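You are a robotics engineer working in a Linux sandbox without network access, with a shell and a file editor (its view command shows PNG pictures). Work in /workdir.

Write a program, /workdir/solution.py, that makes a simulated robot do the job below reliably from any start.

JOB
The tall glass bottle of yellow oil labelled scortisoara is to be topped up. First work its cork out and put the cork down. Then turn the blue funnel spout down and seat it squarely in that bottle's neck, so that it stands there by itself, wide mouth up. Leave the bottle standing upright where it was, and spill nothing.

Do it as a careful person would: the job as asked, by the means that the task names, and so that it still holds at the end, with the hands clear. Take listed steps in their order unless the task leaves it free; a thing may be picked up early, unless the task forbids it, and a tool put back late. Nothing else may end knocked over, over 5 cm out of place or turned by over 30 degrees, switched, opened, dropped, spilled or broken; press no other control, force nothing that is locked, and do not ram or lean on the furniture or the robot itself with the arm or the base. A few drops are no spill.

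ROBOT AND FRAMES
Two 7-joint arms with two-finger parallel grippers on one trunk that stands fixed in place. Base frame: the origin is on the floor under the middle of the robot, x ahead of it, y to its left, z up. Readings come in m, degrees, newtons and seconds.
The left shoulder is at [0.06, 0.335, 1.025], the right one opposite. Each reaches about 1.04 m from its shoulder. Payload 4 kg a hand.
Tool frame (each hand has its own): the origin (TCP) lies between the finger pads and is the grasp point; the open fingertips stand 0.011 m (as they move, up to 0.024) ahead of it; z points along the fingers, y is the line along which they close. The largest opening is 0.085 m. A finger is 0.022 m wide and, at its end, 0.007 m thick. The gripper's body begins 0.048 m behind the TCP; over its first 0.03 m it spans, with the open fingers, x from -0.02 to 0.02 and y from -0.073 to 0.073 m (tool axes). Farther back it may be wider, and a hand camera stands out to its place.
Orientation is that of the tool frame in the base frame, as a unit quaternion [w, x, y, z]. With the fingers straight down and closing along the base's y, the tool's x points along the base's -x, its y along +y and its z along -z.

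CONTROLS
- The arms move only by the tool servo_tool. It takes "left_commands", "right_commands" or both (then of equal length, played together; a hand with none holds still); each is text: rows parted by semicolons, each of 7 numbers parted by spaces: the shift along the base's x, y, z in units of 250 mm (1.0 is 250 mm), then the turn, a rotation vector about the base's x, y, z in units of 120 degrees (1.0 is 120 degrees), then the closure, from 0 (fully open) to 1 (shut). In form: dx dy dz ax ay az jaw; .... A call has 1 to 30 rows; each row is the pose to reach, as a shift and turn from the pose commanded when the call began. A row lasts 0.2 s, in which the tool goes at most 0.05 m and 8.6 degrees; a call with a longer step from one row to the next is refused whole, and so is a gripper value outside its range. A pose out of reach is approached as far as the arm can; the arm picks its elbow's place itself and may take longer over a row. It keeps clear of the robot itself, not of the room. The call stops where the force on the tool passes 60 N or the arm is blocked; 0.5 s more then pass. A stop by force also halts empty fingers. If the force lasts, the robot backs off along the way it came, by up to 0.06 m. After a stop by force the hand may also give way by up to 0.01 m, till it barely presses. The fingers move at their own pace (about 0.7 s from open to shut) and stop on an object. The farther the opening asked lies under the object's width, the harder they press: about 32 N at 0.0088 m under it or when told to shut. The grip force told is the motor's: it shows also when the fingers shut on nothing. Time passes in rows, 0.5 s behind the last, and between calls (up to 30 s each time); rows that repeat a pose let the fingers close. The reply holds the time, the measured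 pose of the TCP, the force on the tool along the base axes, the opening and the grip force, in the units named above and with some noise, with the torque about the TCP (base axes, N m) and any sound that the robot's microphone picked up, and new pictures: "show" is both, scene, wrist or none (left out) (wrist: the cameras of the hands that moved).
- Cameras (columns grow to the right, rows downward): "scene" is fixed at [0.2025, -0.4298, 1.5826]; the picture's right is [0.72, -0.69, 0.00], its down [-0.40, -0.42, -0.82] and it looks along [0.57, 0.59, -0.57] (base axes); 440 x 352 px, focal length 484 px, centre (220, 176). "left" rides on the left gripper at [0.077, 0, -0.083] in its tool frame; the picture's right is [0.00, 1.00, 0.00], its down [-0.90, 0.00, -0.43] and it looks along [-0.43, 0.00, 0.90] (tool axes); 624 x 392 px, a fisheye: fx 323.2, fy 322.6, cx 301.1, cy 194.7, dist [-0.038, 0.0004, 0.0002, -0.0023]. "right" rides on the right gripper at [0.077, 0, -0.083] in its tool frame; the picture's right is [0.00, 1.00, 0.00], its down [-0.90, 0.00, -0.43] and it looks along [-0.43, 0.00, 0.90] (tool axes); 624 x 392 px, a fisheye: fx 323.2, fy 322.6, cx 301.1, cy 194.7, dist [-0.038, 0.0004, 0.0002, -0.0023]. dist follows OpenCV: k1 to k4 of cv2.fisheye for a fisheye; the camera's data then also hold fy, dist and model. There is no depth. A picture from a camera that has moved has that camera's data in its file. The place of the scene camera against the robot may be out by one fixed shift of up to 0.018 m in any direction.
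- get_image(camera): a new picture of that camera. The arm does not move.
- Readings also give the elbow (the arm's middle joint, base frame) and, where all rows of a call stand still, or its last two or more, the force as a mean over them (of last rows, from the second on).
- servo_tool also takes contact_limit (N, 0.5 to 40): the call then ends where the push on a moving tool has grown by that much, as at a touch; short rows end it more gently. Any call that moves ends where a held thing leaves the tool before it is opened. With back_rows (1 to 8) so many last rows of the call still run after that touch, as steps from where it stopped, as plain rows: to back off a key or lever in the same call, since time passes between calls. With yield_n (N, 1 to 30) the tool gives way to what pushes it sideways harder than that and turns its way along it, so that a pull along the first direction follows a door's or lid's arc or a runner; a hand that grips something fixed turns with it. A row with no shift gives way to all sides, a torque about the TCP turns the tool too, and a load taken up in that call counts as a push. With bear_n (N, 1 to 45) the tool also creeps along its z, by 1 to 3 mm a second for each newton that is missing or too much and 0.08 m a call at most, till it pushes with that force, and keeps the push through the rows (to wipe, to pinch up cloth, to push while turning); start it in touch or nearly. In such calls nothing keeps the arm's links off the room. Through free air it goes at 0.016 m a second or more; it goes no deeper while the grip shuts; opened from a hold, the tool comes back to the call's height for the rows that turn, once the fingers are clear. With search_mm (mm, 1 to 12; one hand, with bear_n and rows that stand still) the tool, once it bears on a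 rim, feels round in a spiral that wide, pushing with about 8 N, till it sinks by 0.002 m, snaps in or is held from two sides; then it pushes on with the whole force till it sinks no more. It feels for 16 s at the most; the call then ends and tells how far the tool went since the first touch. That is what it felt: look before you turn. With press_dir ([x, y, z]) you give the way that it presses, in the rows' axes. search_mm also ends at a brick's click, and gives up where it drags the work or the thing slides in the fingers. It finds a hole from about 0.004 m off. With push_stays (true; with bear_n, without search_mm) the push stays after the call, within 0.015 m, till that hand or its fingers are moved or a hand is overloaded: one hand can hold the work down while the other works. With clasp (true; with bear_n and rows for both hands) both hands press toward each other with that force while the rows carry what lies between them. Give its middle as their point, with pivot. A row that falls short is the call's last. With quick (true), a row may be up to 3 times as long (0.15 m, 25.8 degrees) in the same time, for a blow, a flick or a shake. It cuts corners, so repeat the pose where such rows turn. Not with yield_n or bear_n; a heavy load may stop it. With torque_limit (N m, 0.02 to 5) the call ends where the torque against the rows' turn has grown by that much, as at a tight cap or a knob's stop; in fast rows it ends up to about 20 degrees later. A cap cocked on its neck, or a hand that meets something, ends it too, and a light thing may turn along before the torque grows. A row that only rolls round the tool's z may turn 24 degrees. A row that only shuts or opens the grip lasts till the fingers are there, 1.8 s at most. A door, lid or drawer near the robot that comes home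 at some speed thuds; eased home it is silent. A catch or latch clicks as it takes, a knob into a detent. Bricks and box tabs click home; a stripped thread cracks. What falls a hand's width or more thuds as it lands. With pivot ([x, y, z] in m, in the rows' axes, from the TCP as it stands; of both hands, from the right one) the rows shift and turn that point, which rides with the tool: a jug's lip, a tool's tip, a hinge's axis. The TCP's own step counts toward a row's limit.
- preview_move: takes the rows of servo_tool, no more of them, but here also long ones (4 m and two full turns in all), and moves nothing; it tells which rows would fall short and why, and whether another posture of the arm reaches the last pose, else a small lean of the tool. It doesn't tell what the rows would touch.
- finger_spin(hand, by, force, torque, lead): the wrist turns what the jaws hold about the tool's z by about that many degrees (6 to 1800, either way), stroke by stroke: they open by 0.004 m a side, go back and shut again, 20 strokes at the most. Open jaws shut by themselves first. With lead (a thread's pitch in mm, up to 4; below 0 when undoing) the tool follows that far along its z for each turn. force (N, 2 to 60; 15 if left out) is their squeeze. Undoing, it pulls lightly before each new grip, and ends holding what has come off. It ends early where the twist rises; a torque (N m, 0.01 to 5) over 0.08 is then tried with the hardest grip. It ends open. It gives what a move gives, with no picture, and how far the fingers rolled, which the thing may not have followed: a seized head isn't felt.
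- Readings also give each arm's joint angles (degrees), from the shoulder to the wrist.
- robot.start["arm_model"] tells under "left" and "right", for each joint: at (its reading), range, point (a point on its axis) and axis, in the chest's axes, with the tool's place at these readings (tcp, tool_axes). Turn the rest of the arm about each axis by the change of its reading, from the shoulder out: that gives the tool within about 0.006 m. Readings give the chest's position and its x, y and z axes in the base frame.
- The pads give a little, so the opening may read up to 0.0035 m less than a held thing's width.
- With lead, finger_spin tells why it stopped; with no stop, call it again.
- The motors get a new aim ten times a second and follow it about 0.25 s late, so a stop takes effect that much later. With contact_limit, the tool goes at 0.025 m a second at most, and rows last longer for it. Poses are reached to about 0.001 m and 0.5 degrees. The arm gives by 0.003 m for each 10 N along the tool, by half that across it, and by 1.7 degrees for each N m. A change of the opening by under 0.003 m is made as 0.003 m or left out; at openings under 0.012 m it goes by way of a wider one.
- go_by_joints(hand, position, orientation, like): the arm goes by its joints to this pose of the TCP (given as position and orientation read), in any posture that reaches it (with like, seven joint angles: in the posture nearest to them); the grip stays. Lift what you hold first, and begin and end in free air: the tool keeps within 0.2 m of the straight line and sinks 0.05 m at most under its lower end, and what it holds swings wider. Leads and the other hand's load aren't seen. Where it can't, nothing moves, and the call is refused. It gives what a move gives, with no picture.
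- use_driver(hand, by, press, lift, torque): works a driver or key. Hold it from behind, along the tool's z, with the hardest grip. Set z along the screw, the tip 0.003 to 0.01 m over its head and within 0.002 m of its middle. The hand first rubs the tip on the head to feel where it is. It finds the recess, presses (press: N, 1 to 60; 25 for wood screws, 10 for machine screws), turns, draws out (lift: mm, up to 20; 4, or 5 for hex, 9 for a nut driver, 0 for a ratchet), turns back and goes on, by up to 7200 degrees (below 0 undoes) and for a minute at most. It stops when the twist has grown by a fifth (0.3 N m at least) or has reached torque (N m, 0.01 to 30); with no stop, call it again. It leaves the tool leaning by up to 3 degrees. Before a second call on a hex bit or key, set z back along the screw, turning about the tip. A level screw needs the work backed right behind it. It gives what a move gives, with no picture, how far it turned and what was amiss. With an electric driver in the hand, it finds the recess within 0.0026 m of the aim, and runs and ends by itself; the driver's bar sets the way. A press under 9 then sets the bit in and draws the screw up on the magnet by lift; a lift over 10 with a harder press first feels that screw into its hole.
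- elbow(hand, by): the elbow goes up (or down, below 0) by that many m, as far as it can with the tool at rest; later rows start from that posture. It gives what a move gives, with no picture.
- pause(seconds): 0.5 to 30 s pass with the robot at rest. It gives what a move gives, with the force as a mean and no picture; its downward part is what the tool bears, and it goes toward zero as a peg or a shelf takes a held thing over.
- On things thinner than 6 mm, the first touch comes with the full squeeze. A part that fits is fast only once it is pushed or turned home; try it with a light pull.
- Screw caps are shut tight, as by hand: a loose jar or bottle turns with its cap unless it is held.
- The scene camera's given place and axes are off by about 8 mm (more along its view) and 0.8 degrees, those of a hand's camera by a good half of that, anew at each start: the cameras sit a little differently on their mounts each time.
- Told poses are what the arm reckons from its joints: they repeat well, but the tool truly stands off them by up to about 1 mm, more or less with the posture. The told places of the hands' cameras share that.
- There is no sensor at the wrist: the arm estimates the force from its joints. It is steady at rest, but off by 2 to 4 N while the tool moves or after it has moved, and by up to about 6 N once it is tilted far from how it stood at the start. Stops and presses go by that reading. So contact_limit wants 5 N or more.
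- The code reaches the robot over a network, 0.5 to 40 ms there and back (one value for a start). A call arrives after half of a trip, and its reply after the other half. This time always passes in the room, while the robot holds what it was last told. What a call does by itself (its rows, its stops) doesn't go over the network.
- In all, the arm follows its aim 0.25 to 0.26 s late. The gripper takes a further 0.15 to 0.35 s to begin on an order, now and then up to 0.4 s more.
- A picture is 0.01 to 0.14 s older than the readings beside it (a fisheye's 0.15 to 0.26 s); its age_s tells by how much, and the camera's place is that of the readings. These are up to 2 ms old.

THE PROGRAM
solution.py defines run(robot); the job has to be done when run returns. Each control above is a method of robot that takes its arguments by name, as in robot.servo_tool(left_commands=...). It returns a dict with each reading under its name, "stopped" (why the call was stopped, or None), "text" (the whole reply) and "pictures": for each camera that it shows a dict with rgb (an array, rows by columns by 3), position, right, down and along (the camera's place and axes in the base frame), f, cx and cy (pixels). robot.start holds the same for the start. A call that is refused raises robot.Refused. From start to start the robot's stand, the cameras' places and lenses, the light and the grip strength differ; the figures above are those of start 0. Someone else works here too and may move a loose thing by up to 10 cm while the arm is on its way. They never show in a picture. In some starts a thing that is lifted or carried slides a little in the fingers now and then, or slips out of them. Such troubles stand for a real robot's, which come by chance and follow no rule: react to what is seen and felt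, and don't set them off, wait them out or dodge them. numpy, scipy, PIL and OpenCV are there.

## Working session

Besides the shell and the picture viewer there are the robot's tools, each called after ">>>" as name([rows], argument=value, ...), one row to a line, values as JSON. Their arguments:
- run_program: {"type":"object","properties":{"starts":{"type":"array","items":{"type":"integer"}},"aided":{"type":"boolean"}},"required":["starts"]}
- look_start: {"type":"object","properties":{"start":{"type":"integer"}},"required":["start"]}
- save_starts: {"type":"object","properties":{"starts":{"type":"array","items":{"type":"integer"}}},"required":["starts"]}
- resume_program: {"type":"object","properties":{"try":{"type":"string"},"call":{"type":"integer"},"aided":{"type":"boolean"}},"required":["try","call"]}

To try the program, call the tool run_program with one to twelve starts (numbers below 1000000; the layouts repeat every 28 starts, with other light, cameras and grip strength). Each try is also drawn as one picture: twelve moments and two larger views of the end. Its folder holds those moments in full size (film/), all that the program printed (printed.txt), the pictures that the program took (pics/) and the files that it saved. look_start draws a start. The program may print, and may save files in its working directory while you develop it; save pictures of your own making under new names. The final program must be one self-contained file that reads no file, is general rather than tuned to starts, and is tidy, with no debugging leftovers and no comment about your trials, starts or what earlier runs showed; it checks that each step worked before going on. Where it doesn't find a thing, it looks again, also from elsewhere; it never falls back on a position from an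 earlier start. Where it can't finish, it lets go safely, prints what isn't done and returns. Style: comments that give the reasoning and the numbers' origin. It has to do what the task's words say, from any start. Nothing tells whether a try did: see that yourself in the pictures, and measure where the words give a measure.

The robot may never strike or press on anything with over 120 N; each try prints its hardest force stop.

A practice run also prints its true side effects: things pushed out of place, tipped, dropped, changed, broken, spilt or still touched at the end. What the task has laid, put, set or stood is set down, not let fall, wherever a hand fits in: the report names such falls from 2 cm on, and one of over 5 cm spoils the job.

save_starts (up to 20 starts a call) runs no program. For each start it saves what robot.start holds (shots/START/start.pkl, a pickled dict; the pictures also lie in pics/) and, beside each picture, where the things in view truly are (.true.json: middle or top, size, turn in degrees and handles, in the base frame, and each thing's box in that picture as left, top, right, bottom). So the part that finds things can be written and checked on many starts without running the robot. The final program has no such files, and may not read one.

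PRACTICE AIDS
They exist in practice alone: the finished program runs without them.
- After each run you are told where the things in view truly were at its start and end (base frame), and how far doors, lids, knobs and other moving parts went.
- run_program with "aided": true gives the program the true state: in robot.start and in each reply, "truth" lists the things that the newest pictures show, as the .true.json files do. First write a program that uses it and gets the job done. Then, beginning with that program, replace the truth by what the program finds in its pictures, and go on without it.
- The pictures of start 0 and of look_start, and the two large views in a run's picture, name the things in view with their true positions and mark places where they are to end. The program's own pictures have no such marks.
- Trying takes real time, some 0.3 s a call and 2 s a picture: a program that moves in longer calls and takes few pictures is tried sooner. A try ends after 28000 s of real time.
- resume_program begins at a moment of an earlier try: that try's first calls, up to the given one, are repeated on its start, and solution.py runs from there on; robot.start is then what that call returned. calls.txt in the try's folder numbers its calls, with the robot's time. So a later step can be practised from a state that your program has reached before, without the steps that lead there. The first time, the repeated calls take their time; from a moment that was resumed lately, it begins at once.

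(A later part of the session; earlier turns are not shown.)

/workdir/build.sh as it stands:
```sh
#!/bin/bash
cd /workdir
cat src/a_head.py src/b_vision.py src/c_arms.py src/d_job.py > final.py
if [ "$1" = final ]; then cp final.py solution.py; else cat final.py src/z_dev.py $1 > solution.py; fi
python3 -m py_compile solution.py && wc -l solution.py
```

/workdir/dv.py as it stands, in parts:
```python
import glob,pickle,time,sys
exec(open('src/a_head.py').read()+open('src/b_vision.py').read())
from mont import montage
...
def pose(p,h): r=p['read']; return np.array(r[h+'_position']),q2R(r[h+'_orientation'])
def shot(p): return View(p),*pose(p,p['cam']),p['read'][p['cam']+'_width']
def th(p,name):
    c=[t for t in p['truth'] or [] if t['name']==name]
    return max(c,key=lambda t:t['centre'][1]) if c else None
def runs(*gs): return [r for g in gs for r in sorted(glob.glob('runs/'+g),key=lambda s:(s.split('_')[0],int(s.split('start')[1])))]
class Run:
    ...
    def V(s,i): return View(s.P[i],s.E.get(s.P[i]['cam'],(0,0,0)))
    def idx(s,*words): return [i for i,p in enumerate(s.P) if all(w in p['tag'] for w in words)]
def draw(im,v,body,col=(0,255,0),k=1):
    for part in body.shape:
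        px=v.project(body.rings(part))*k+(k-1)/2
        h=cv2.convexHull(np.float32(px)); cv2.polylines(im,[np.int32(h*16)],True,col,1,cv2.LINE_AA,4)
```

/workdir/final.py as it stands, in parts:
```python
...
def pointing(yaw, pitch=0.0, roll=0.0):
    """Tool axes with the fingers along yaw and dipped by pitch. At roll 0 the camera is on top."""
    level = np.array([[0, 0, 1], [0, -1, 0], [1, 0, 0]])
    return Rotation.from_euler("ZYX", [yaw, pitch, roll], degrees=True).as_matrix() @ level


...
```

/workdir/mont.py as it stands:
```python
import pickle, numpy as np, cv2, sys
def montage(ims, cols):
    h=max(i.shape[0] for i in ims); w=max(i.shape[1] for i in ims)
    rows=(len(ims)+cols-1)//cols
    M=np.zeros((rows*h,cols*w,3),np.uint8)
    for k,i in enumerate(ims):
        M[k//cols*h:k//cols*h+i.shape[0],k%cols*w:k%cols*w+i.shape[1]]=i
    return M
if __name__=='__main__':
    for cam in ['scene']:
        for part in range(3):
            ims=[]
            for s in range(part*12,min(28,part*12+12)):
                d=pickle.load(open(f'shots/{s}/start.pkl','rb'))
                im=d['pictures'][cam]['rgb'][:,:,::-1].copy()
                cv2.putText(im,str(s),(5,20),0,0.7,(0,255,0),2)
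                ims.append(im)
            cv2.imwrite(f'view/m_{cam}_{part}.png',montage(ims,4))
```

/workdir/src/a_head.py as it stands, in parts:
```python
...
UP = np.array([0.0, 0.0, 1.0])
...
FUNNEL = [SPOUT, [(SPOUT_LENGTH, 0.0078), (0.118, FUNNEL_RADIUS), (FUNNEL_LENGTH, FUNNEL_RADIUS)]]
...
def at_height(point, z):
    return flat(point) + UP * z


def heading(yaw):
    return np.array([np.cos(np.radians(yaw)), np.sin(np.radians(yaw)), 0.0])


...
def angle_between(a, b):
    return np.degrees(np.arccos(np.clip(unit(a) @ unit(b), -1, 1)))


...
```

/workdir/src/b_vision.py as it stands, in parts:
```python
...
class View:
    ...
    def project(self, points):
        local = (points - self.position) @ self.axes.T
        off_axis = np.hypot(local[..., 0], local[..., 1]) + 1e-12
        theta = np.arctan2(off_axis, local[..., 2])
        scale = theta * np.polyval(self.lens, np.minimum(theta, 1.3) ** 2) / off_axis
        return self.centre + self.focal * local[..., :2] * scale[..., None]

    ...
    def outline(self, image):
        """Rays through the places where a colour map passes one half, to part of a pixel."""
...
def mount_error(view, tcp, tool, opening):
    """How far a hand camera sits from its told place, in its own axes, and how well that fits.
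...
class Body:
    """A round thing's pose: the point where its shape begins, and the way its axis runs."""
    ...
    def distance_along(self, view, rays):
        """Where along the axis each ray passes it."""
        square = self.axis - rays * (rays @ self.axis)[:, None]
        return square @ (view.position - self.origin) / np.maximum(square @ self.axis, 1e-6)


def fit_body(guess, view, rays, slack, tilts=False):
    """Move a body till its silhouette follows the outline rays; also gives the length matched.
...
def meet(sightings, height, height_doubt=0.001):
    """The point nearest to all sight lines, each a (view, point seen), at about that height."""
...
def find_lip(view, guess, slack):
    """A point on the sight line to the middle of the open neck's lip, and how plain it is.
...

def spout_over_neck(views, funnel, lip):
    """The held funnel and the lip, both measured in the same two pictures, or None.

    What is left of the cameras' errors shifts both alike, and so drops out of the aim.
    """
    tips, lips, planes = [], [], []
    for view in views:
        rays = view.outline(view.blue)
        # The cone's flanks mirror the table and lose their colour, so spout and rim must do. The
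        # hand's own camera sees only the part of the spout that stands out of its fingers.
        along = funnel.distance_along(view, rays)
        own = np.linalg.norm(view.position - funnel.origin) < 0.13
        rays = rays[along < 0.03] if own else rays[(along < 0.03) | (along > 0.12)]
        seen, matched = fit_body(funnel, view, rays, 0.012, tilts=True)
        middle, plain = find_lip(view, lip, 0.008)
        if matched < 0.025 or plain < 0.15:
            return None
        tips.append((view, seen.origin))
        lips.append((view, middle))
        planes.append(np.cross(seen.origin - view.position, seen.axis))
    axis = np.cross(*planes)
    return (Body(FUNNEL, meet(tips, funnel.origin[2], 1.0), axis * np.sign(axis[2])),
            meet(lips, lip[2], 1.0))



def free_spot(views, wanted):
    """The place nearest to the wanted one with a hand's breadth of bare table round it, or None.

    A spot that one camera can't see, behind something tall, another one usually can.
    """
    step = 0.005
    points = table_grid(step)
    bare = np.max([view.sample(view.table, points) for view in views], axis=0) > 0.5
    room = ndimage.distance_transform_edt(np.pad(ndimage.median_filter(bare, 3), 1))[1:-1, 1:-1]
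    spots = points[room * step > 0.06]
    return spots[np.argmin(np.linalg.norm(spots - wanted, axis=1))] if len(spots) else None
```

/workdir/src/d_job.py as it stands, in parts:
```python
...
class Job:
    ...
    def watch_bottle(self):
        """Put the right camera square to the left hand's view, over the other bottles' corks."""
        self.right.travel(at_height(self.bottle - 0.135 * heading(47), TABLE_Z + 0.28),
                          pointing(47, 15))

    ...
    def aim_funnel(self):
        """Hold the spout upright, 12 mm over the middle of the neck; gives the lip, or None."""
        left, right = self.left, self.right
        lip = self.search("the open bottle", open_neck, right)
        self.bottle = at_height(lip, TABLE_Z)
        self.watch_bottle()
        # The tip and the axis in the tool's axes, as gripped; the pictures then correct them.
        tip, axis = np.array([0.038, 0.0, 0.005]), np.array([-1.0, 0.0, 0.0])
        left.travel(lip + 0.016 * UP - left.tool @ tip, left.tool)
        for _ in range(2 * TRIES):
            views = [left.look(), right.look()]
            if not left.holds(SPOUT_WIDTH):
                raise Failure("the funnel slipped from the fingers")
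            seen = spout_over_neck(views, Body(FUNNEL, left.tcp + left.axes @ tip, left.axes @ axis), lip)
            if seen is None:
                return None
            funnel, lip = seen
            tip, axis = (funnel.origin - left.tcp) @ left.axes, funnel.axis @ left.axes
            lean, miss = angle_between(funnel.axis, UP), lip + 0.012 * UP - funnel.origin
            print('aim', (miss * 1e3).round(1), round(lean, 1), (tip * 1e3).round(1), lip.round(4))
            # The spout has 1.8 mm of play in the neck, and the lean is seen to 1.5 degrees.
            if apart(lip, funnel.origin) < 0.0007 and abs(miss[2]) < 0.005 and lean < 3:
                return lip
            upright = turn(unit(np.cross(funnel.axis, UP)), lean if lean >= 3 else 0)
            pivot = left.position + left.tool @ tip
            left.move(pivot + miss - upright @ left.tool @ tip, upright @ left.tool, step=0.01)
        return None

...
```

View /workdir/view/v.png

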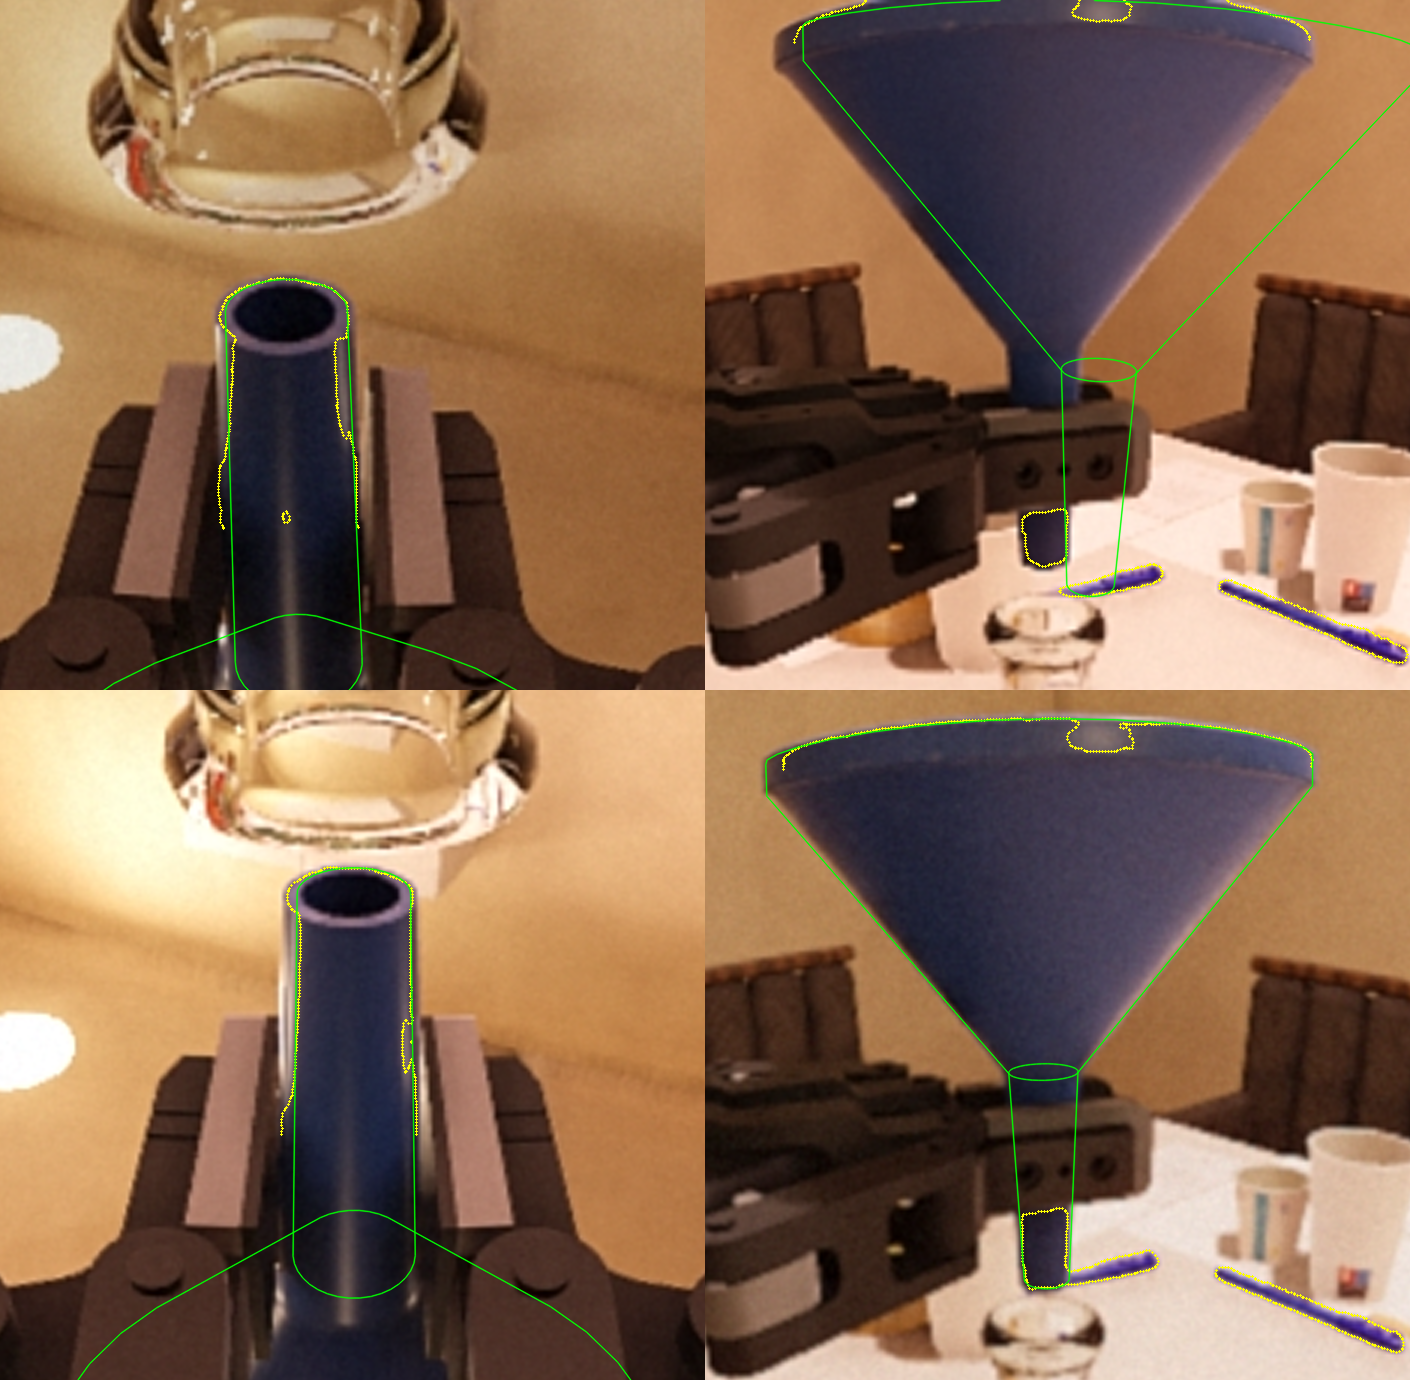

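```bash
cd /workdir && python3 - <<'E'
s=open('src/b_vision.py').read()
old=s[s.index("def spout_over_neck"):s.index("def free_spot")]
new='''def fit_raised_funnel(guess, view):
    """A funnel that is mouth up, as a camera beside it sees it, or None."""
    rays = view.outline(view.blue)
    funnel, matched = fit_body(guess, view, rays, 0.03, tilts=True)
    # The cone's flanks mirror the table and lose some of their colour: they will do for a first
    # fit, but the fine one goes by spout and rim.
    along = funnel.distance_along(view, rays)
    funnel, fine = fit_body(funnel, view, rays[(along < 0.05) | (along > 0.12)], 0.004, tilts=True)
    return funnel if fine > 0.06 else None              # of some 170 mm


def spout_over_neck(own, other, funnel, lip):
    """The held funnel and the lip, or None; seen by the hand that holds it and by the other.

    Both are measured in the same two pictures, so that what is left of the cameras' errors shifts
    them alike and drops out of the aim.
    """
    whole = fit_raised_funnel(funnel, other)
    if whole is None:
        return None
    # The hand's own camera sees only the part of the spout that stands out of its fingers.
    rays = own.outline(own.blue)
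    spout, matched = fit_body(whole, own, rays[whole.distance_along(own, rays) < 0.03], 0.01, tilts=True)
    lips = [(view, *find_lip(view, lip, 0.008)) for view in (own, other)]
    if matched < 0.025 or min(plain for _, _, plain in lips) < 0.3:
        return None
    axis = np.cross(np.cross(spout.origin - own.position, spout.axis),
                    np.cross(whole.origin - other.position, whole.axis))
    tip = meet([(own, spout.origin), (other, whole.origin)], funnel.origin[2], 1.0)
    return (Body(FUNNEL, tip, axis * np.sign(axis[2])),
            meet([(view, middle) for view, middle, _ in lips], lip[2], 1.0))


'''
s=s.replace(old,new)
open('src/b_vision.py','w').write(s)
s=open('src/d_job.py').read()
s=s.replace("spout_over_neck(views, Body","spout_over_neck(*views, Body").replace("pointing(47, 15))","pointing(47, 6))")
open('src/d_job.py','w').write(s)
E
cat > t1.py <<'E'
from dv import *
rng=np.random.default_rng(0)
for r in runs('011*','012*'):
  P=pickle.load(open(r+'/pics.pkl','rb'))
  if '011' in r:
    R=Run(r); R.E={'left':mount_error(*shot(P[3]))[0],'right':mount_error(*shot(P[4]))[0]}; i=12 if 'start11' in r else 10
  else: R=Run(r); i=R.idx('aim_funnel<seat','left')[-1]
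  tf=th(P[i],'funnel'); tip=np.array(tf['centre'])-.01*heading(tf['yaw'])-UP*.0625; lip=at_height(th(P[i+1],'oil bottle')['centre'],.961)
  tcp,ax=pose(P[i],'left'); V=R.V(i),R.V(i+1); res=[]
  for sl,sh,ti in ((0,0,0),(.01,.004,0),(-.01,-.004,0),(0,0,12),(0,0,-12),(.008,.005,20),(-.008,-.005,-20)):
    T=Rotation.from_rotvec(ax[:,1]*ti,degrees=True).as_matrix()
    out=spout_over_neck(*V,Body(FUNNEL,tcp+T@(tip-tcp)+sl*UP+sh*ax[:,2],T@UP),lip+[-.003,.002,0])
    res.append('None' if out is None else str((out[0].origin-tip-out[1]+lip)[:2]*1e3)+'%.1f'%angle_between(out[0].axis,UP))
  print(r[5:].ljust(12),*res)
E
time python3 t1.py
```

```text
011_start0   [ 0.2 -0.5]0.7 [ 0.2 -0.5]0.7 [ 0.3 -0.6]0.7 [ 0.3 -0.6]0.7 [ 0.2 -0.5]0.7 [ 0.2 -0.5]0.7 [ 0.3 -0.6]0.7
011_start2   [ 1.4  0.6]0.3 [ 1.4  0.6]0.3 [ 1.4  0.6]0.3 [ 1.4  0.6]0.3 [ 1.4  0.6]0.3 [ 1.4  0.6]0.3 [ 1.4  0.6]0.3
011_start3   [ 1.8 -1.0]0.7 [ 1.8 -1.0]0.7 [ 1.8 -1.0]0.7 [ 1.8 -1.0]0.7 [ 1.8 -1.0]0.7 [ 1.8 -1.0]0.7 [ 1.8 -1.0]0.7
011_start4   [ 1.5  0.0]0.7 [ 1.6  0.0]0.7 [ 1.6  0.0]0.7 [ 1.6  0.0]0.7 [ 1.5  0.0]0.7 [ 1.6  0.0]0.7 [ 1.6  0.0]0.7
011_start5   [ 0.1 -0.9]0.2 [ 0.0 -0.9]0.2 [ 0.1 -0.9]0.2 [ 0.0 -0.9]0.2 [ 0.0 -0.9]0.2 [ 0.0 -0.9]0.2 [ 0.4 -1.0]0.2
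011_start6   [ 0.0  0.8]0.9 [ 0.0  0.7]0.9 [ 0.1  0.7]0.9 [ 0.1  0.7]0.9 [ 0.1  0.7]0.9 [ 0.1  0.7]0.9 [ 0.1  0.7]0.9
011_start7   [ 0.9  0.4]0.9 [ 0.9  0.4]0.9 [ 0.9  0.4]0.9 [ 0.9  0.4]0.9 [ 0.9  0.4]0.9 [ 0.8  0.4]0.9 [ 0.9  0.4]0.9
011_start8   [ 0.3 -1.2]1.3 [ 0.4 -1.2]1.4 [ 0.4 -1.3]1.3 [ 0.2 -1.2]1.3 [ 0.4 -1.3]1.3 [ 0.2 -1.2]1.3 [ 1.3 -1.5]1.9
011_start9   [ 1.0 -0.7]1.5 [ 1.0 -0.7]1.5 [ 1.0 -0.7]1.5 [ 1.0 -0.7]1.5 [ 1.0 -0.7]1.5 [ 1.0 -0.7]1.5 [ 1.0 -0.7]1.5
011_start10  [ 1.2 -0.7]1.0 [ 1.2 -0.7]1.0 [ 1.3 -0.7]1.0 [ 1.3 -0.7]1.0 [ 1.3 -0.7]1.0 [ 1.2 -0.7]1.0 [ 1.3 -0.7]1.0
011_start11  [ 0.1  0.6]0.6 [ 0.1  0.6]0.6 [ 0.1  0.6]0.6 [ 0.1  0.6]0.6 [ 0.1  0.7]0.6 None [ 0.1  0.6]0.6
011_start12  [ 1.3 -0.2]0.3 [ 1.3 -0.2]0.3 [ 1.3 -0.2]0.3 [ 1.3 -0.2]0.3 [ 1.3 -0.2]0.3 [ 1.3 -0.2]0.3 [ 1.3 -0.2]0.3
012_start3   [ 1.2  0.1]0.8 [ 1.2  0.1]0.8 None None [ 1.2  0.1]0.9 [ 0.9  0.1]1.0 [ 1.3  0.1]0.8
012_start11  [ 0.2  0.6]0.5 None [ 0.3  0.6]0.4 [-0.4  0.8]0.4 [ 0.2  0.6]0.4 None [-0.1  0.7]0.4
real	0m35.273s
user	0m34.784s
sys	0m0.684s
```

```bash
cd /workdir && ./build.sh
```

```text
874 solution.py
```

>>> run_program(starts=[3,13,14,15,16,17,18,19], aided=true)

```text
start 3: the program ran to its end; ended at 166 s after 143 calls; force stops 0; side effects: funnel is still touched; picture: runs/013_start3/film.png
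truly, at the start (base frame, m): oil bottle middle [0.889, -0.088, 0.855], turned -52.0 degrees; funnel middle [0.88, 0.09, 0.812], turned -90.0 degrees
truly, at the end (base frame, m): oil bottle middle [0.89, -0.088, 0.855], turned -52.0 degrees; funnel middle [0.897, -0.082, 1.035], turned 39.0 degrees; cork middle [0.883, -0.226, 0.964], turned -16.0 degrees; cork middle [0.884, -0.303, 0.963], turned -1.0 degrees; cork middle [0.97, -0.266, 0.968], turned -15.0 degrees; oil bottle middle [0.883, -0.226, 0.856], turned -16.0 degrees; cork middle [0.889, -0.381, 0.965], turned -36.0 degrees; oil bottle middle [0.884, -0.303, 0.855], turned -1.0 degrees; oil bottle middle [0.97, -0.266, 0.858], turned -15.0 degrees; cork middle [0.786, -0.133, 0.764], turned -52.0 degrees; oil bottle middle [0.889, -0.381, 0.856], turned -36.0 degrees; oil bottle middle [0.95, -0.386, 0.857], turned -35.0 degrees; tall paper cup middle [1.098, 0.202, 0.801], turned -22.0 degrees; pliers handle middle [1.071, -0.377, 0.762], turned to -0.0 degrees (shut 0.0, open 7.0)
truly, parts that move: tare button slides from 0 (shut) to 1 (open) mm: -0 at the start, -0 to -0 on the way, -0 at the end; pliers handle turns from 0 (shut) to 7 (open) degrees: -0 at the start, -0 to -0 on the way, -0 at the end; scale power button slides from 0 (shut) to 1 (open) mm: -0 at the start, -0 to -0 on the way, -0 at the end
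aim [ 0.3 -1.8 -6.8] 0.3 [36.  -1.8  5.5] [ 0.888  -0.0897  0.9604]
aim [-0.4 -1.8 -6.2] 0.2 [36.1 -1.6  5.5] [ 0.8879 -0.0896  0.9602]
Not done: the spout did not go into the neck

start 13: the program ran to its end; ended at 125 s after 89 calls; force stops 0; side effects: none; picture: runs/013_start13/film.png
truly, at the start (base frame, m): oil bottle middle [0.889, -0.038, 0.855], turned -52.0 degrees; funnel middle [0.88, 0.14, 0.812], turned -90.0 degrees
truly, at the end (base frame, m): oil bottle middle [0.89, -0.038, 0.855], turned -51.0 degrees; funnel middle [0.896, -0.031, 0.984], turned 40.0 degrees; cork middle [0.883, -0.176, 0.964], turned -16.0 degrees; cork middle [0.884, -0.253, 0.963], turned -1.0 degrees; cork middle [0.97, -0.216, 0.968], turned -15.0 degrees; oil bottle middle [0.883, -0.176, 0.856], turned -16.0 degrees; cork middle [0.889, -0.331, 0.965], turned -36.0 degrees; oil bottle middle [0.884, -0.253, 0.855], turned -1.0 degrees; cork middle [0.95, -0.336, 0.966], turned -35.0 degrees; oil bottle middle [0.97, -0.216, 0.858], turned -15.0 degrees; oil bottle middle [0.889, -0.331, 0.856], turned -36.0 degrees; oil bottle middle [0.95, -0.336, 0.857], turned -35.0 degrees; tare button middle [0.829, -0.469, 0.769], slid to -0.0 (shut 0.0, open 0.001); pliers handle middle [1.071, -0.327, 0.762], turned to -0.0 degrees (shut 0.0, open 7.0); tall paper cup middle [1.098, 0.252, 0.801], turned -22.0 degrees
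truly, parts that move: tare button slides from 0 (shut) to 1 (open) mm: -0 at the start, -0 to -0 on the way, -0 at the end; pliers handle turns from 0 (shut) to 7 (open) degrees: -0 at the start, -0 to -0 on the way, -0 at the end; scale power button slides from 0 (shut) to 1 (open) mm: -0 at the start, -0 to -0 on the way, -0 at the end
aim [-2.8 -4.3 -8.5] 0.8 [36.1  2.   6.8] [ 0.8892 -0.0385  0.9589]
aim [-0.4  0.1  0.3] 0.6 [35.8  2.2  7.2] [ 0.8895 -0.0386  0.9593]
down [ 0.0002 -0.0008  0.0321]

start 14: the program ran to its end; ended at 120 s after 89 calls; force stops 0; side effects: none; picture: runs/013_start14/film.png
truly, at the start (base frame, m): oil bottle middle [0.889, 0.012, 0.855], turned -52.0 degrees; funnel middle [0.88, 0.19, 0.812], turned -90.0 degrees
truly, at the end (base frame, m): oil bottle middle [0.888, 0.011, 0.855], turned -50.0 degrees; funnel middle [0.895, 0.019, 0.98], turned 49.0 degrees; cork middle [0.883, -0.126, 0.964], turned -16.0 degrees; cork middle [0.884, -0.203, 0.963], turned -1.0 degrees; cork middle [0.97, -0.166, 0.968], turned -15.0 degrees; oil bottle middle [0.883, -0.126, 0.856], turned -16.0 degrees; cork middle [0.889, -0.281, 0.965], turned -36.0 degrees; cork middle [0.784, -0.039, 0.764], turned -50.0 degrees; oil bottle middle [0.884, -0.203, 0.855], turned -1.0 degrees; cork middle [0.95, -0.286, 0.966], turned -35.0 degrees; oil bottle middle [0.97, -0.166, 0.858], turned -15.0 degrees; oil bottle middle [0.889, -0.281, 0.856], turned -36.0 degrees; oil bottle middle [0.95, -0.286, 0.857], turned -35.0 degrees; tare button middle [0.829, -0.419, 0.769], slid to -0.0 (shut 0.0, open 0.001); pliers handle middle [1.071, -0.277, 0.762], turned to -0.0 degrees (shut 0.0, open 7.0); tall paper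 cup middle [1.098, 0.302, 0.801], turned -22.0 degrees
truly, parts that move: tare button slides from 0 (shut) to 1 (open) mm: -0 at the start, -0 to -0 on the way, -0 at the end; pliers handle turns from 0 (shut) to 7 (open) degrees: -0 at the start, -0 to -0 on the way, -0 at the end; scale power button slides from 0 (shut) to 1 (open) mm: -0 at the start, -0 to -0 on the way, -0 at the end
aim [ -1.1  -2.6 -13.4] 3.5 [30.3  2.8  4.8] [0.8886 0.012  0.9601]
aim [ 0.4  0.  -0.2] 0.7 [30.2  2.6  4.7] [0.8885 0.0119 0.9593]
down [0.0001 0.0002 0.0271]

start 15: the program ran to its end; ended at 128 s after 94 calls; force stops 0; side effects: none; picture: runs/013_start15/film.png
truly, at the start (base frame, m): oil bottle middle [0.889, -0.038, 0.855], turned -52.0 degrees; funnel middle [0.88, 0.14, 0.812], turned -90.0 degrees
truly, at the end (base frame, m): oil bottle middle [0.891, -0.039, 0.855], turned -53.0 degrees; funnel middle [0.896, -0.031, 0.976], turned 52.0 degrees; cork middle [0.883, -0.176, 0.964], turned -16.0 degrees; cork middle [0.884, -0.253, 0.963], turned -1.0 degrees; cork middle [0.97, -0.216, 0.968], turned -15.0 degrees; oil bottle middle [0.883, -0.176, 0.856], turned -16.0 degrees; cork middle [0.889, -0.331, 0.965], turned -36.0 degrees; oil bottle middle [0.884, -0.253, 0.855], turned -1.0 degrees; cork middle [0.95, -0.336, 0.966], turned -35.0 degrees; oil bottle middle [0.97, -0.216, 0.858], turned -15.0 degrees; oil bottle middle [0.889, -0.331, 0.856], turned -36.0 degrees; oil bottle middle [0.95, -0.336, 0.857], turned -35.0 degrees; pliers handle middle [1.071, -0.327, 0.762], turned to -0.0 degrees (shut 0.0, open 7.0); tare button middle [0.829, -0.469, 0.769], slid to -0.0 (shut 0.0, open 0.001); tall paper cup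 middle [1.098, 0.252, 0.801], turned -22.0 degrees
truly, parts that move: tare button slides from 0 (shut) to 1 (open) mm: -0 at the start, -0 to -0 on the way, -0 at the end; pliers handle turns from 0 (shut) to 7 (open) degrees: -0 at the start, -0 to -0 on the way, -0 at the end; scale power button slides from 0 (shut) to 1 (open) mm: -0 at the start, -0 to -0 on the way, -0 at the end
aim [-6.5 -4.1 -6.1] 1.7 [33.  -0.3  4.8] [ 0.8904 -0.0401  0.9624]
aim [-0.2  0.8  0.1] 1.6 [33.2 -0.4  4.7] [ 0.8902 -0.0399  0.9628]
aim [ 0.3 -0.5  0.2] 1.7 [33.1 -0.3  4.6] [ 0.8903 -0.04    0.9628]
down [-0.0001  0.0002  0.0349]

start 16: the program ran to its end; ended at 147 s after 129 calls; force stops 0; side effects: none; picture: runs/013_start16/film.png
truly, at the start (base frame, m): oil bottle middle [0.889, 0.012, 0.855], turned -52.0 degrees; funnel middle [0.88, 0.19, 0.812], turned -90.0 degrees
truly, at the end (base frame, m): oil bottle middle [0.889, 0.011, 0.855], turned -50.0 degrees; funnel middle [0.895, 0.02, 0.976], turned 55.0 degrees; cork middle [0.883, -0.126, 0.964], turned -16.0 degrees; cork middle [0.884, -0.203, 0.963], turned -1.0 degrees; cork middle [0.97, -0.166, 0.968], turned -15.0 degrees; oil bottle middle [0.883, -0.126, 0.856], turned -16.0 degrees; cork middle [0.889, -0.281, 0.965], turned -36.0 degrees; cork middle [0.782, -0.04, 0.764], turned -51.0 degrees; oil bottle middle [0.884, -0.203, 0.855], turned -1.0 degrees; cork middle [0.95, -0.286, 0.966], turned -35.0 degrees; oil bottle middle [0.97, -0.166, 0.858], turned -15.0 degrees; oil bottle middle [0.889, -0.281, 0.856], turned -36.0 degrees; oil bottle middle [0.95, -0.286, 0.857], turned -35.0 degrees; pliers handle middle [1.071, -0.277, 0.762], turned to -0.0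 degrees (shut 0.0, open 7.0); tare button middle [0.829, -0.419, 0.769], slid to -0.0 (shut 0.0, open 0.001); tall paper cup middle [1.098, 0.302, 0.801], turned -22.0 degrees
truly, parts that move: tare button slides from 0 (shut) to 1 (open) mm: -0 at the start, -0 to -0 on the way, -0 at the end; pliers handle turns from 0 (shut) to 7 (open) degrees: -0 at the start, -0 to -0 on the way, -0 at the end; scale power button slides from 0 (shut) to 1 (open) mm: -0 at the start, -0 to -0 on the way, -0 at the end
aim [-7.3 -7.8 -7.2] 0.7 [35.3  3.   5.6] [0.8898 0.0115 0.9604]
aim [ 1.4  0.1 -0.1] 0.6 [35.7  3.   4.8] [0.8903 0.0116 0.9603]
aim [-0.8  0.2 -0.2] 0.6 [35.3  3.2  5.6] [0.8903 0.0116 0.9601]
aim [-0.  -0.7 -0.1] 0.5 [35.3  2.9  5.4] [0.8901 0.0113 0.9603]
aim [ 0.2  0.9 -0. ] 0.5 [35.3  3.1  5.5] [0.8905 0.0116 0.96  ]
aim [ 0.1 -0.8  0.7] 0.5 [35.7  3.2  4.9] [0.8901 0.0115 0.9608]
aim [-0.2  0.7 -0.6] 0.7 [35.4  3.2  5.4] [0.8903 0.0116 0.9601]
aim [-0.4 -0.7  0.3] 0.4 [35.6  2.9  5.3] [0.89   0.0114 0.9608]
aim [ 0.8 -0.1 -0.4] 0.5 [35.5  3.1  5. ] [0.8903 0.0116 0.96  ]
aim [-0.1  0.7 -0.4] 0.6 [35.1  2.9  5.4] [0.8903 0.0115 0.96  ]
down [ 0.0001 -0.0005  0.0334]

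start 17: the program ran to its end; ended at 139 s after 106 calls; force stops 0; side effects: none; picture: runs/013_start17/film.png
truly, at the start (base frame, m): oil bottle middle [0.889, -0.038, 0.855], turned -52.0 degrees; funnel middle [0.88, 0.14, 0.812], turned -90.0 degrees
truly, at the end (base frame, m): oil bottle middle [0.889, -0.038, 0.855], turned -54.0 degrees; funnel middle [0.896, -0.031, 0.984], turned 40.0 degrees; cork middle [0.883, -0.176, 0.964], turned -16.0 degrees; cork middle [0.884, -0.253, 0.963], turned -1.0 degrees; cork middle [0.97, -0.216, 0.968], turned -15.0 degrees; oil bottle middle [0.883, -0.176, 0.856], turned -16.0 degrees; cork middle [0.889, -0.331, 0.965], turned -36.0 degrees; oil bottle middle [0.884, -0.253, 0.855], turned -1.0 degrees; cork middle [0.95, -0.336, 0.966], turned -35.0 degrees; oil bottle middle [0.97, -0.216, 0.858], turned -15.0 degrees; oil bottle middle [0.889, -0.331, 0.856], turned -36.0 degrees; oil bottle middle [0.95, -0.336, 0.857], turned -35.0 degrees; tare button middle [0.829, -0.469, 0.769], slid to -0.0 (shut 0.0, open 0.001); pliers handle middle [1.071, -0.327, 0.762], turned to -0.0 degrees (shut 0.0, open 7.0); tall paper cup middle [1.098, 0.252, 0.801], turned -22.0 degrees
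truly, parts that move: tare button slides from 0 (shut) to 1 (open) mm: -0 at the start, -0 to -0 on the way, -0 at the end; pliers handle turns from 0 (shut) to 7 (open) degrees: -0 at the start, -0 to -0 on the way, -0 at the end; scale power button slides from 0 (shut) to 1 (open) mm: -0 at the start, -0 to -0 on the way, -0 at the end
aim [ 4.9  4.5 -4.7] 1.3 [38.  -0.8  5.4] [ 0.8872 -0.0395  0.9604]
aim [ 2.4  3.3 -4.8] 1.2 [38.  -1.4  5.2] [ 0.8872 -0.0395  0.9601]
aim [ 0.  -0.3  0.3] 1.3 [38.  -0.7  5.5] [ 0.8874 -0.0393  0.9603]
down [ 0.0001 -0.0001  0.0364]

start 18: the program ran to its end; ended at 138 s after 111 calls; force stops 0; side effects: none; picture: runs/013_start18/film.png
truly, at the start (base frame, m): oil bottle middle [0.889, 0.012, 0.855], turned -52.0 degrees; funnel middle [0.88, 0.19, 0.812], turned -90.0 degrees
truly, at the end (base frame, m): oil bottle middle [0.889, 0.012, 0.855], turned -51.0 degrees; funnel middle [0.895, 0.021, 0.976], turned 55.0 degrees; cork middle [0.883, -0.126, 0.964], turned -16.0 degrees; cork middle [0.884, -0.203, 0.963], turned -1.0 degrees; cork middle [0.97, -0.166, 0.968], turned -15.0 degrees; oil bottle middle [0.883, -0.126, 0.856], turned -16.0 degrees; cork middle [0.889, -0.281, 0.965], turned -36.0 degrees; oil bottle middle [0.884, -0.203, 0.855], turned -1.0 degrees; cork middle [0.95, -0.286, 0.966], turned -35.0 degrees; oil bottle middle [0.97, -0.166, 0.858], turned -15.0 degrees; oil bottle middle [0.889, -0.281, 0.856], turned -36.0 degrees; oil bottle middle [0.95, -0.286, 0.857], turned -35.0 degrees; tare button middle [0.829, -0.419, 0.769], slid to -0.0 (shut 0.0, open 0.001); pliers handle middle [1.071, -0.277, 0.762], turned to -0.0 degrees (shut 0.0, open 7.0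); tall paper cup middle [1.098, 0.302, 0.801], turned -22.0 degrees
truly, parts that move: tare button slides from 0 (shut) to 1 (open) mm: -0 at the start, -0 to -0 on the way, -0 at the end; pliers handle turns from 0 (shut) to 7 (open) degrees: -0 at the start, -0 to -0 on the way, -0 at the end; scale power button slides from 0 (shut) to 1 (open) mm: -0 at the start, -0 to -0 on the way, -0 at the end
aim [ 2.4 -1.9 -5.5] 0.1 [37.  -0.9  5.3] [0.8878 0.0115 0.96  ]
aim [ 0.6  1.  -5.9] 0.3 [37.  -1.2  5.4] [0.8874 0.0116 0.96  ]
aim [ 0.8 -0.2 -1.9] 0.2 [35.7 -1.1  4.7] [0.8877 0.0116 0.9594]
aim [-0.3  0.2  1.4] 0.1 [37.2 -0.9  5.1] [0.8877 0.0115 0.9594]
down [ 0.0004 -0.0004  0.0335]

start 19: the program ran to its end; ended at 127 s after 94 calls; force stops 0; side effects: none; picture: runs/013_start19/film.png
truly, at the start (base frame, m): oil bottle middle [0.889, -0.038, 0.855], turned -52.0 degrees; funnel middle [0.88, 0.14, 0.812], turned -90.0 degrees
truly, at the end (base frame, m): oil bottle middle [0.89, -0.039, 0.855], turned -51.0 degrees; funnel middle [0.896, -0.031, 0.976], turned 54.0 degrees; cork middle [0.883, -0.176, 0.964], turned -16.0 degrees; cork middle [0.884, -0.253, 0.963], turned -1.0 degrees; cork middle [0.97, -0.216, 0.968], turned -15.0 degrees; oil bottle middle [0.883, -0.176, 0.856], turned -16.0 degrees; cork middle [0.889, -0.331, 0.965], turned -36.0 degrees; oil bottle middle [0.884, -0.253, 0.855], turned -1.0 degrees; cork middle [0.95, -0.336, 0.966], turned -35.0 degrees; oil bottle middle [0.97, -0.216, 0.858], turned -15.0 degrees; oil bottle middle [0.889, -0.331, 0.856], turned -36.0 degrees; oil bottle middle [0.95, -0.336, 0.857], turned -35.0 degrees; tare button middle [0.829, -0.469, 0.769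], slid to -0.0 (shut 0.0, open 0.001); pliers handle middle [1.071, -0.327, 0.762], turned to -0.0 degrees (shut 0.0, open 7.0); tall paper cup middle [1.098, 0.252, 0.801], turned -22.0 degrees
truly, parts that move: tare button slides from 0 (shut) to 1 (open) mm: -0 at the start, -0 to -0 on the way, -0 at the end; pliers handle turns from 0 (shut) to 7 (open) degrees: -0 at the start, -0 to -0 on the way, -0 at the end; scale power button slides from 0 (shut) to 1 (open) mm: -0 at the start, -0 to -0 on the way, -0 at the end
aim [ 5.4 -0.9 -5. ] 1.7 [36.9  2.3  0.8] [ 0.8912 -0.0361  0.9609]
aim [-0.7  0.3  0.6] 1.9 [36.7  2.6  0.6] [ 0.8911 -0.0359  0.9615]
aim [ 0.1 -0.2 -0.6] 1.8 [36.7  2.4  0.8] [ 0.8911 -0.0359  0.9614]
down [ 0.0001 -0.0006  0.0368]
```

```bash
cd /workdir && cat > t1.py <<'E'
from dv import *
ims=[]
for r in runs('013*'):
  R=Run(r); P=R.P
  for i in R.idx('aim_funnel<seat','left')[:3]:
    tcp,ax=pose(P[i],'left'); own,other=R.V(i),R.V(i+1); g=Body(FUNNEL,tcp+ax@[.038,0,.005],-ax[:,0]); lip=at_height(th(P[i+1],'oil bottle')['centre'],.961)
    rays=other.outline(other.blue); f1,m1=fit_body(g,other,rays,.03,True); al=f1.distance_along(other,rays); f2,m2=fit_body(f1,other,rays[(al<.05)|(al>.12)],.004,True)
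    rays=own.outline(own.blue); sp,m3=fit_body(f2,own,rays[f2.distance_along(own,rays)<.03],.01,True)
    print(r[5:],i,np.array([m1,m2,m3])*1e3,(f1.origin-g.origin)*1e3,(f2.origin-g.origin)*1e3,(sp.origin-g.origin)*1e3,['%.2f'%find_lip(v,lip,.008)[1] for v in (own,other)])
    if (m2<.06 or m3<.025) and len(ims)<6:
      for j,v,b in ((i,own,sp),(i+1,other,f2)):
        k=2; im=cv2.resize(P[j]['rgb'][:,:,::-1],None,fx=k,fy=k,interpolation=cv2.INTER_CUBIC)
        for x,y in v.project(v.position+v.outline(v.blue))*k+.5: cv2.circle(im,(int(x),int(y)),0,(0,255,255),-1)
        draw(im,v,b,k=k); ims.append(im[140*k:370*k,185*k:420*k] if j==i else im[0:230*k,185*k:420*k])
cv2.imwrite('view/v.png',montage(ims,2))
E
python3 t1.py
```

```text
013_start3 18 [ 307.9  169.2   16.8] [ 3.4  3.1 -0.4] [ 2.7  2.6 -0.3] [-4.5 -5.3  2.3] ['0.71', '0.85']
013_start3 22 [ 300.8  168.2   42.9] [ 3.5  2.9 -0.6] [ 3.6  2.0 -0.3] [ 5.9 -4.8  5.3] ['1.01', '0.80']
013_start3 26 [ 306.1  168.6   43.7] [ 3.5  3.3 -0.3] [ 2.8  2.4 -0.2] [ 6.2 -5.1  5.4] ['0.69', '0.89']
013_start13 18 [ 340.1  168.6   49.0] [ 2.7  3.5  1.7] [ 4.0  4.2  1.7] [ 7.6 -1.8  4.3] ['0.66', '0.88']
013_start13 20 [ 284.3  164.6   50.9] [ 2.0  0.8  5.1] [ 4.3  4.3  2.4] [ 7.4 -1.5  4.3] ['0.72', '0.90']
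013_start14 18 [ 297.2  175.0   44.1] [ 4.5  5.4  3.4] [ 3.8  3.7  3.5] [  5.9   1.1  10.6] ['0.71', '1.05']
013_start14 20 [ 292.9  167.7   45.0] [ 3.8  3.9  3.3] [ 3.8  3.6  3.4] [  7.6   0.7  11.1] ['0.72', '0.99']
013_start15 18 [ 324.3  169.8   47.0] [ 1.2  1.3  3.7] [ 2.6  2.9  2.3] [ 3.3 -1.8  7.1] ['0.61', '0.87']
013_start15 20 [ 320.0  170.7   47.3] [ 0.9  1.5  3.2] [ 2.2  2.6  2.0] [ 3.5 -2.0  7.0] ['0.68', '0.85']
013_start15 22 [ 322.1  170.5   48.4] [ 1.2  2.8  3.4] [ 2.3  3.1  2.3] [ 3.5 -2.0  7.1] ['0.69', '0.85']
013_start16 18 [ 254.4  171.8   46.3] [ 5.4  9.8  2.3] [ 3.6  5.8  2.4] [ 5.4  0.5  4.1] ['0.62', '0.78']
013_start16 20 [ 268.3  166.6   47.3] [ 2.6  4.8  2.5] [ 2.7  5.7  1.8] [ 4.5  0.9  3.7] ['0.61', '0.81']
013_start16 22 [ 257.8  161.5   46.8] [ 4.0  5.8  2.9] [ 3.7  5.8  2.1] [ 5.0  0.8  4.0] ['0.62', '0.80']
013_start17 18 [ 325.8  162.5   48.0] [ 3.2  2.1 -3.3] [ 3.6  2.7 -3.5] [ 3.8 -2.7  1.9] ['0.73', '0.83']
013_start17 20 [ 316.2  134.6   20.3] [ 0.7  0.1 -2.8] [ 3.2  2.3 -3.5] [  2.1 -35.1 -37.4] ['0.68', '0.83']
013_start17 23 [ 326.5  162.7   48.0] [ 2.8  1.8 -3.7] [ 3.4  2.2 -3.8] [ 3.7 -3.2  2.1] ['0.69', '0.81']
013_start18 18 [ 317.9  168.9   45.4] [ 3.3  2.7 -2.0] [ 3.4  2.8 -2.2] [ 8.3 -4.8  5.1] ['0.66', '0.91']
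013_start18 20 [ 306.2  158.9   44.8] [ 1.8  1.4 -2.0] [ 3.0  2.5 -2.3] [ 8.5 -4.9  5.1] ['0.66', '0.92']
013_start18 23 [ 325.8  174.2   47.2] [ 3.1  2.7 -2.3] [ 3.3  2.4 -2.3] [ 8.4 -5.1  5.1] ['0.69', '0.96']
013_start19 18 [ 263.2  180.7   47.5] [ 1.7  7.9 -0.7] [-2.6  2.9 -0.1] [ 2.0  1.9  4.0] ['0.60', '0.87']
013_start19 20 [ 311.7  175.0   47.6] [-1.2  5.1 -1.0] [-2.3  3.2 -0.5] [ 2.2  2.2  4.2] ['0.76', '0.87']
013_start19 22 [ 297.2  171.1   47.4] [-0.8  5.2 -0.9] [-2.0  3.3 -0.6] [ 2.4  1.9  4.3] ['0.69', '0.86']
```

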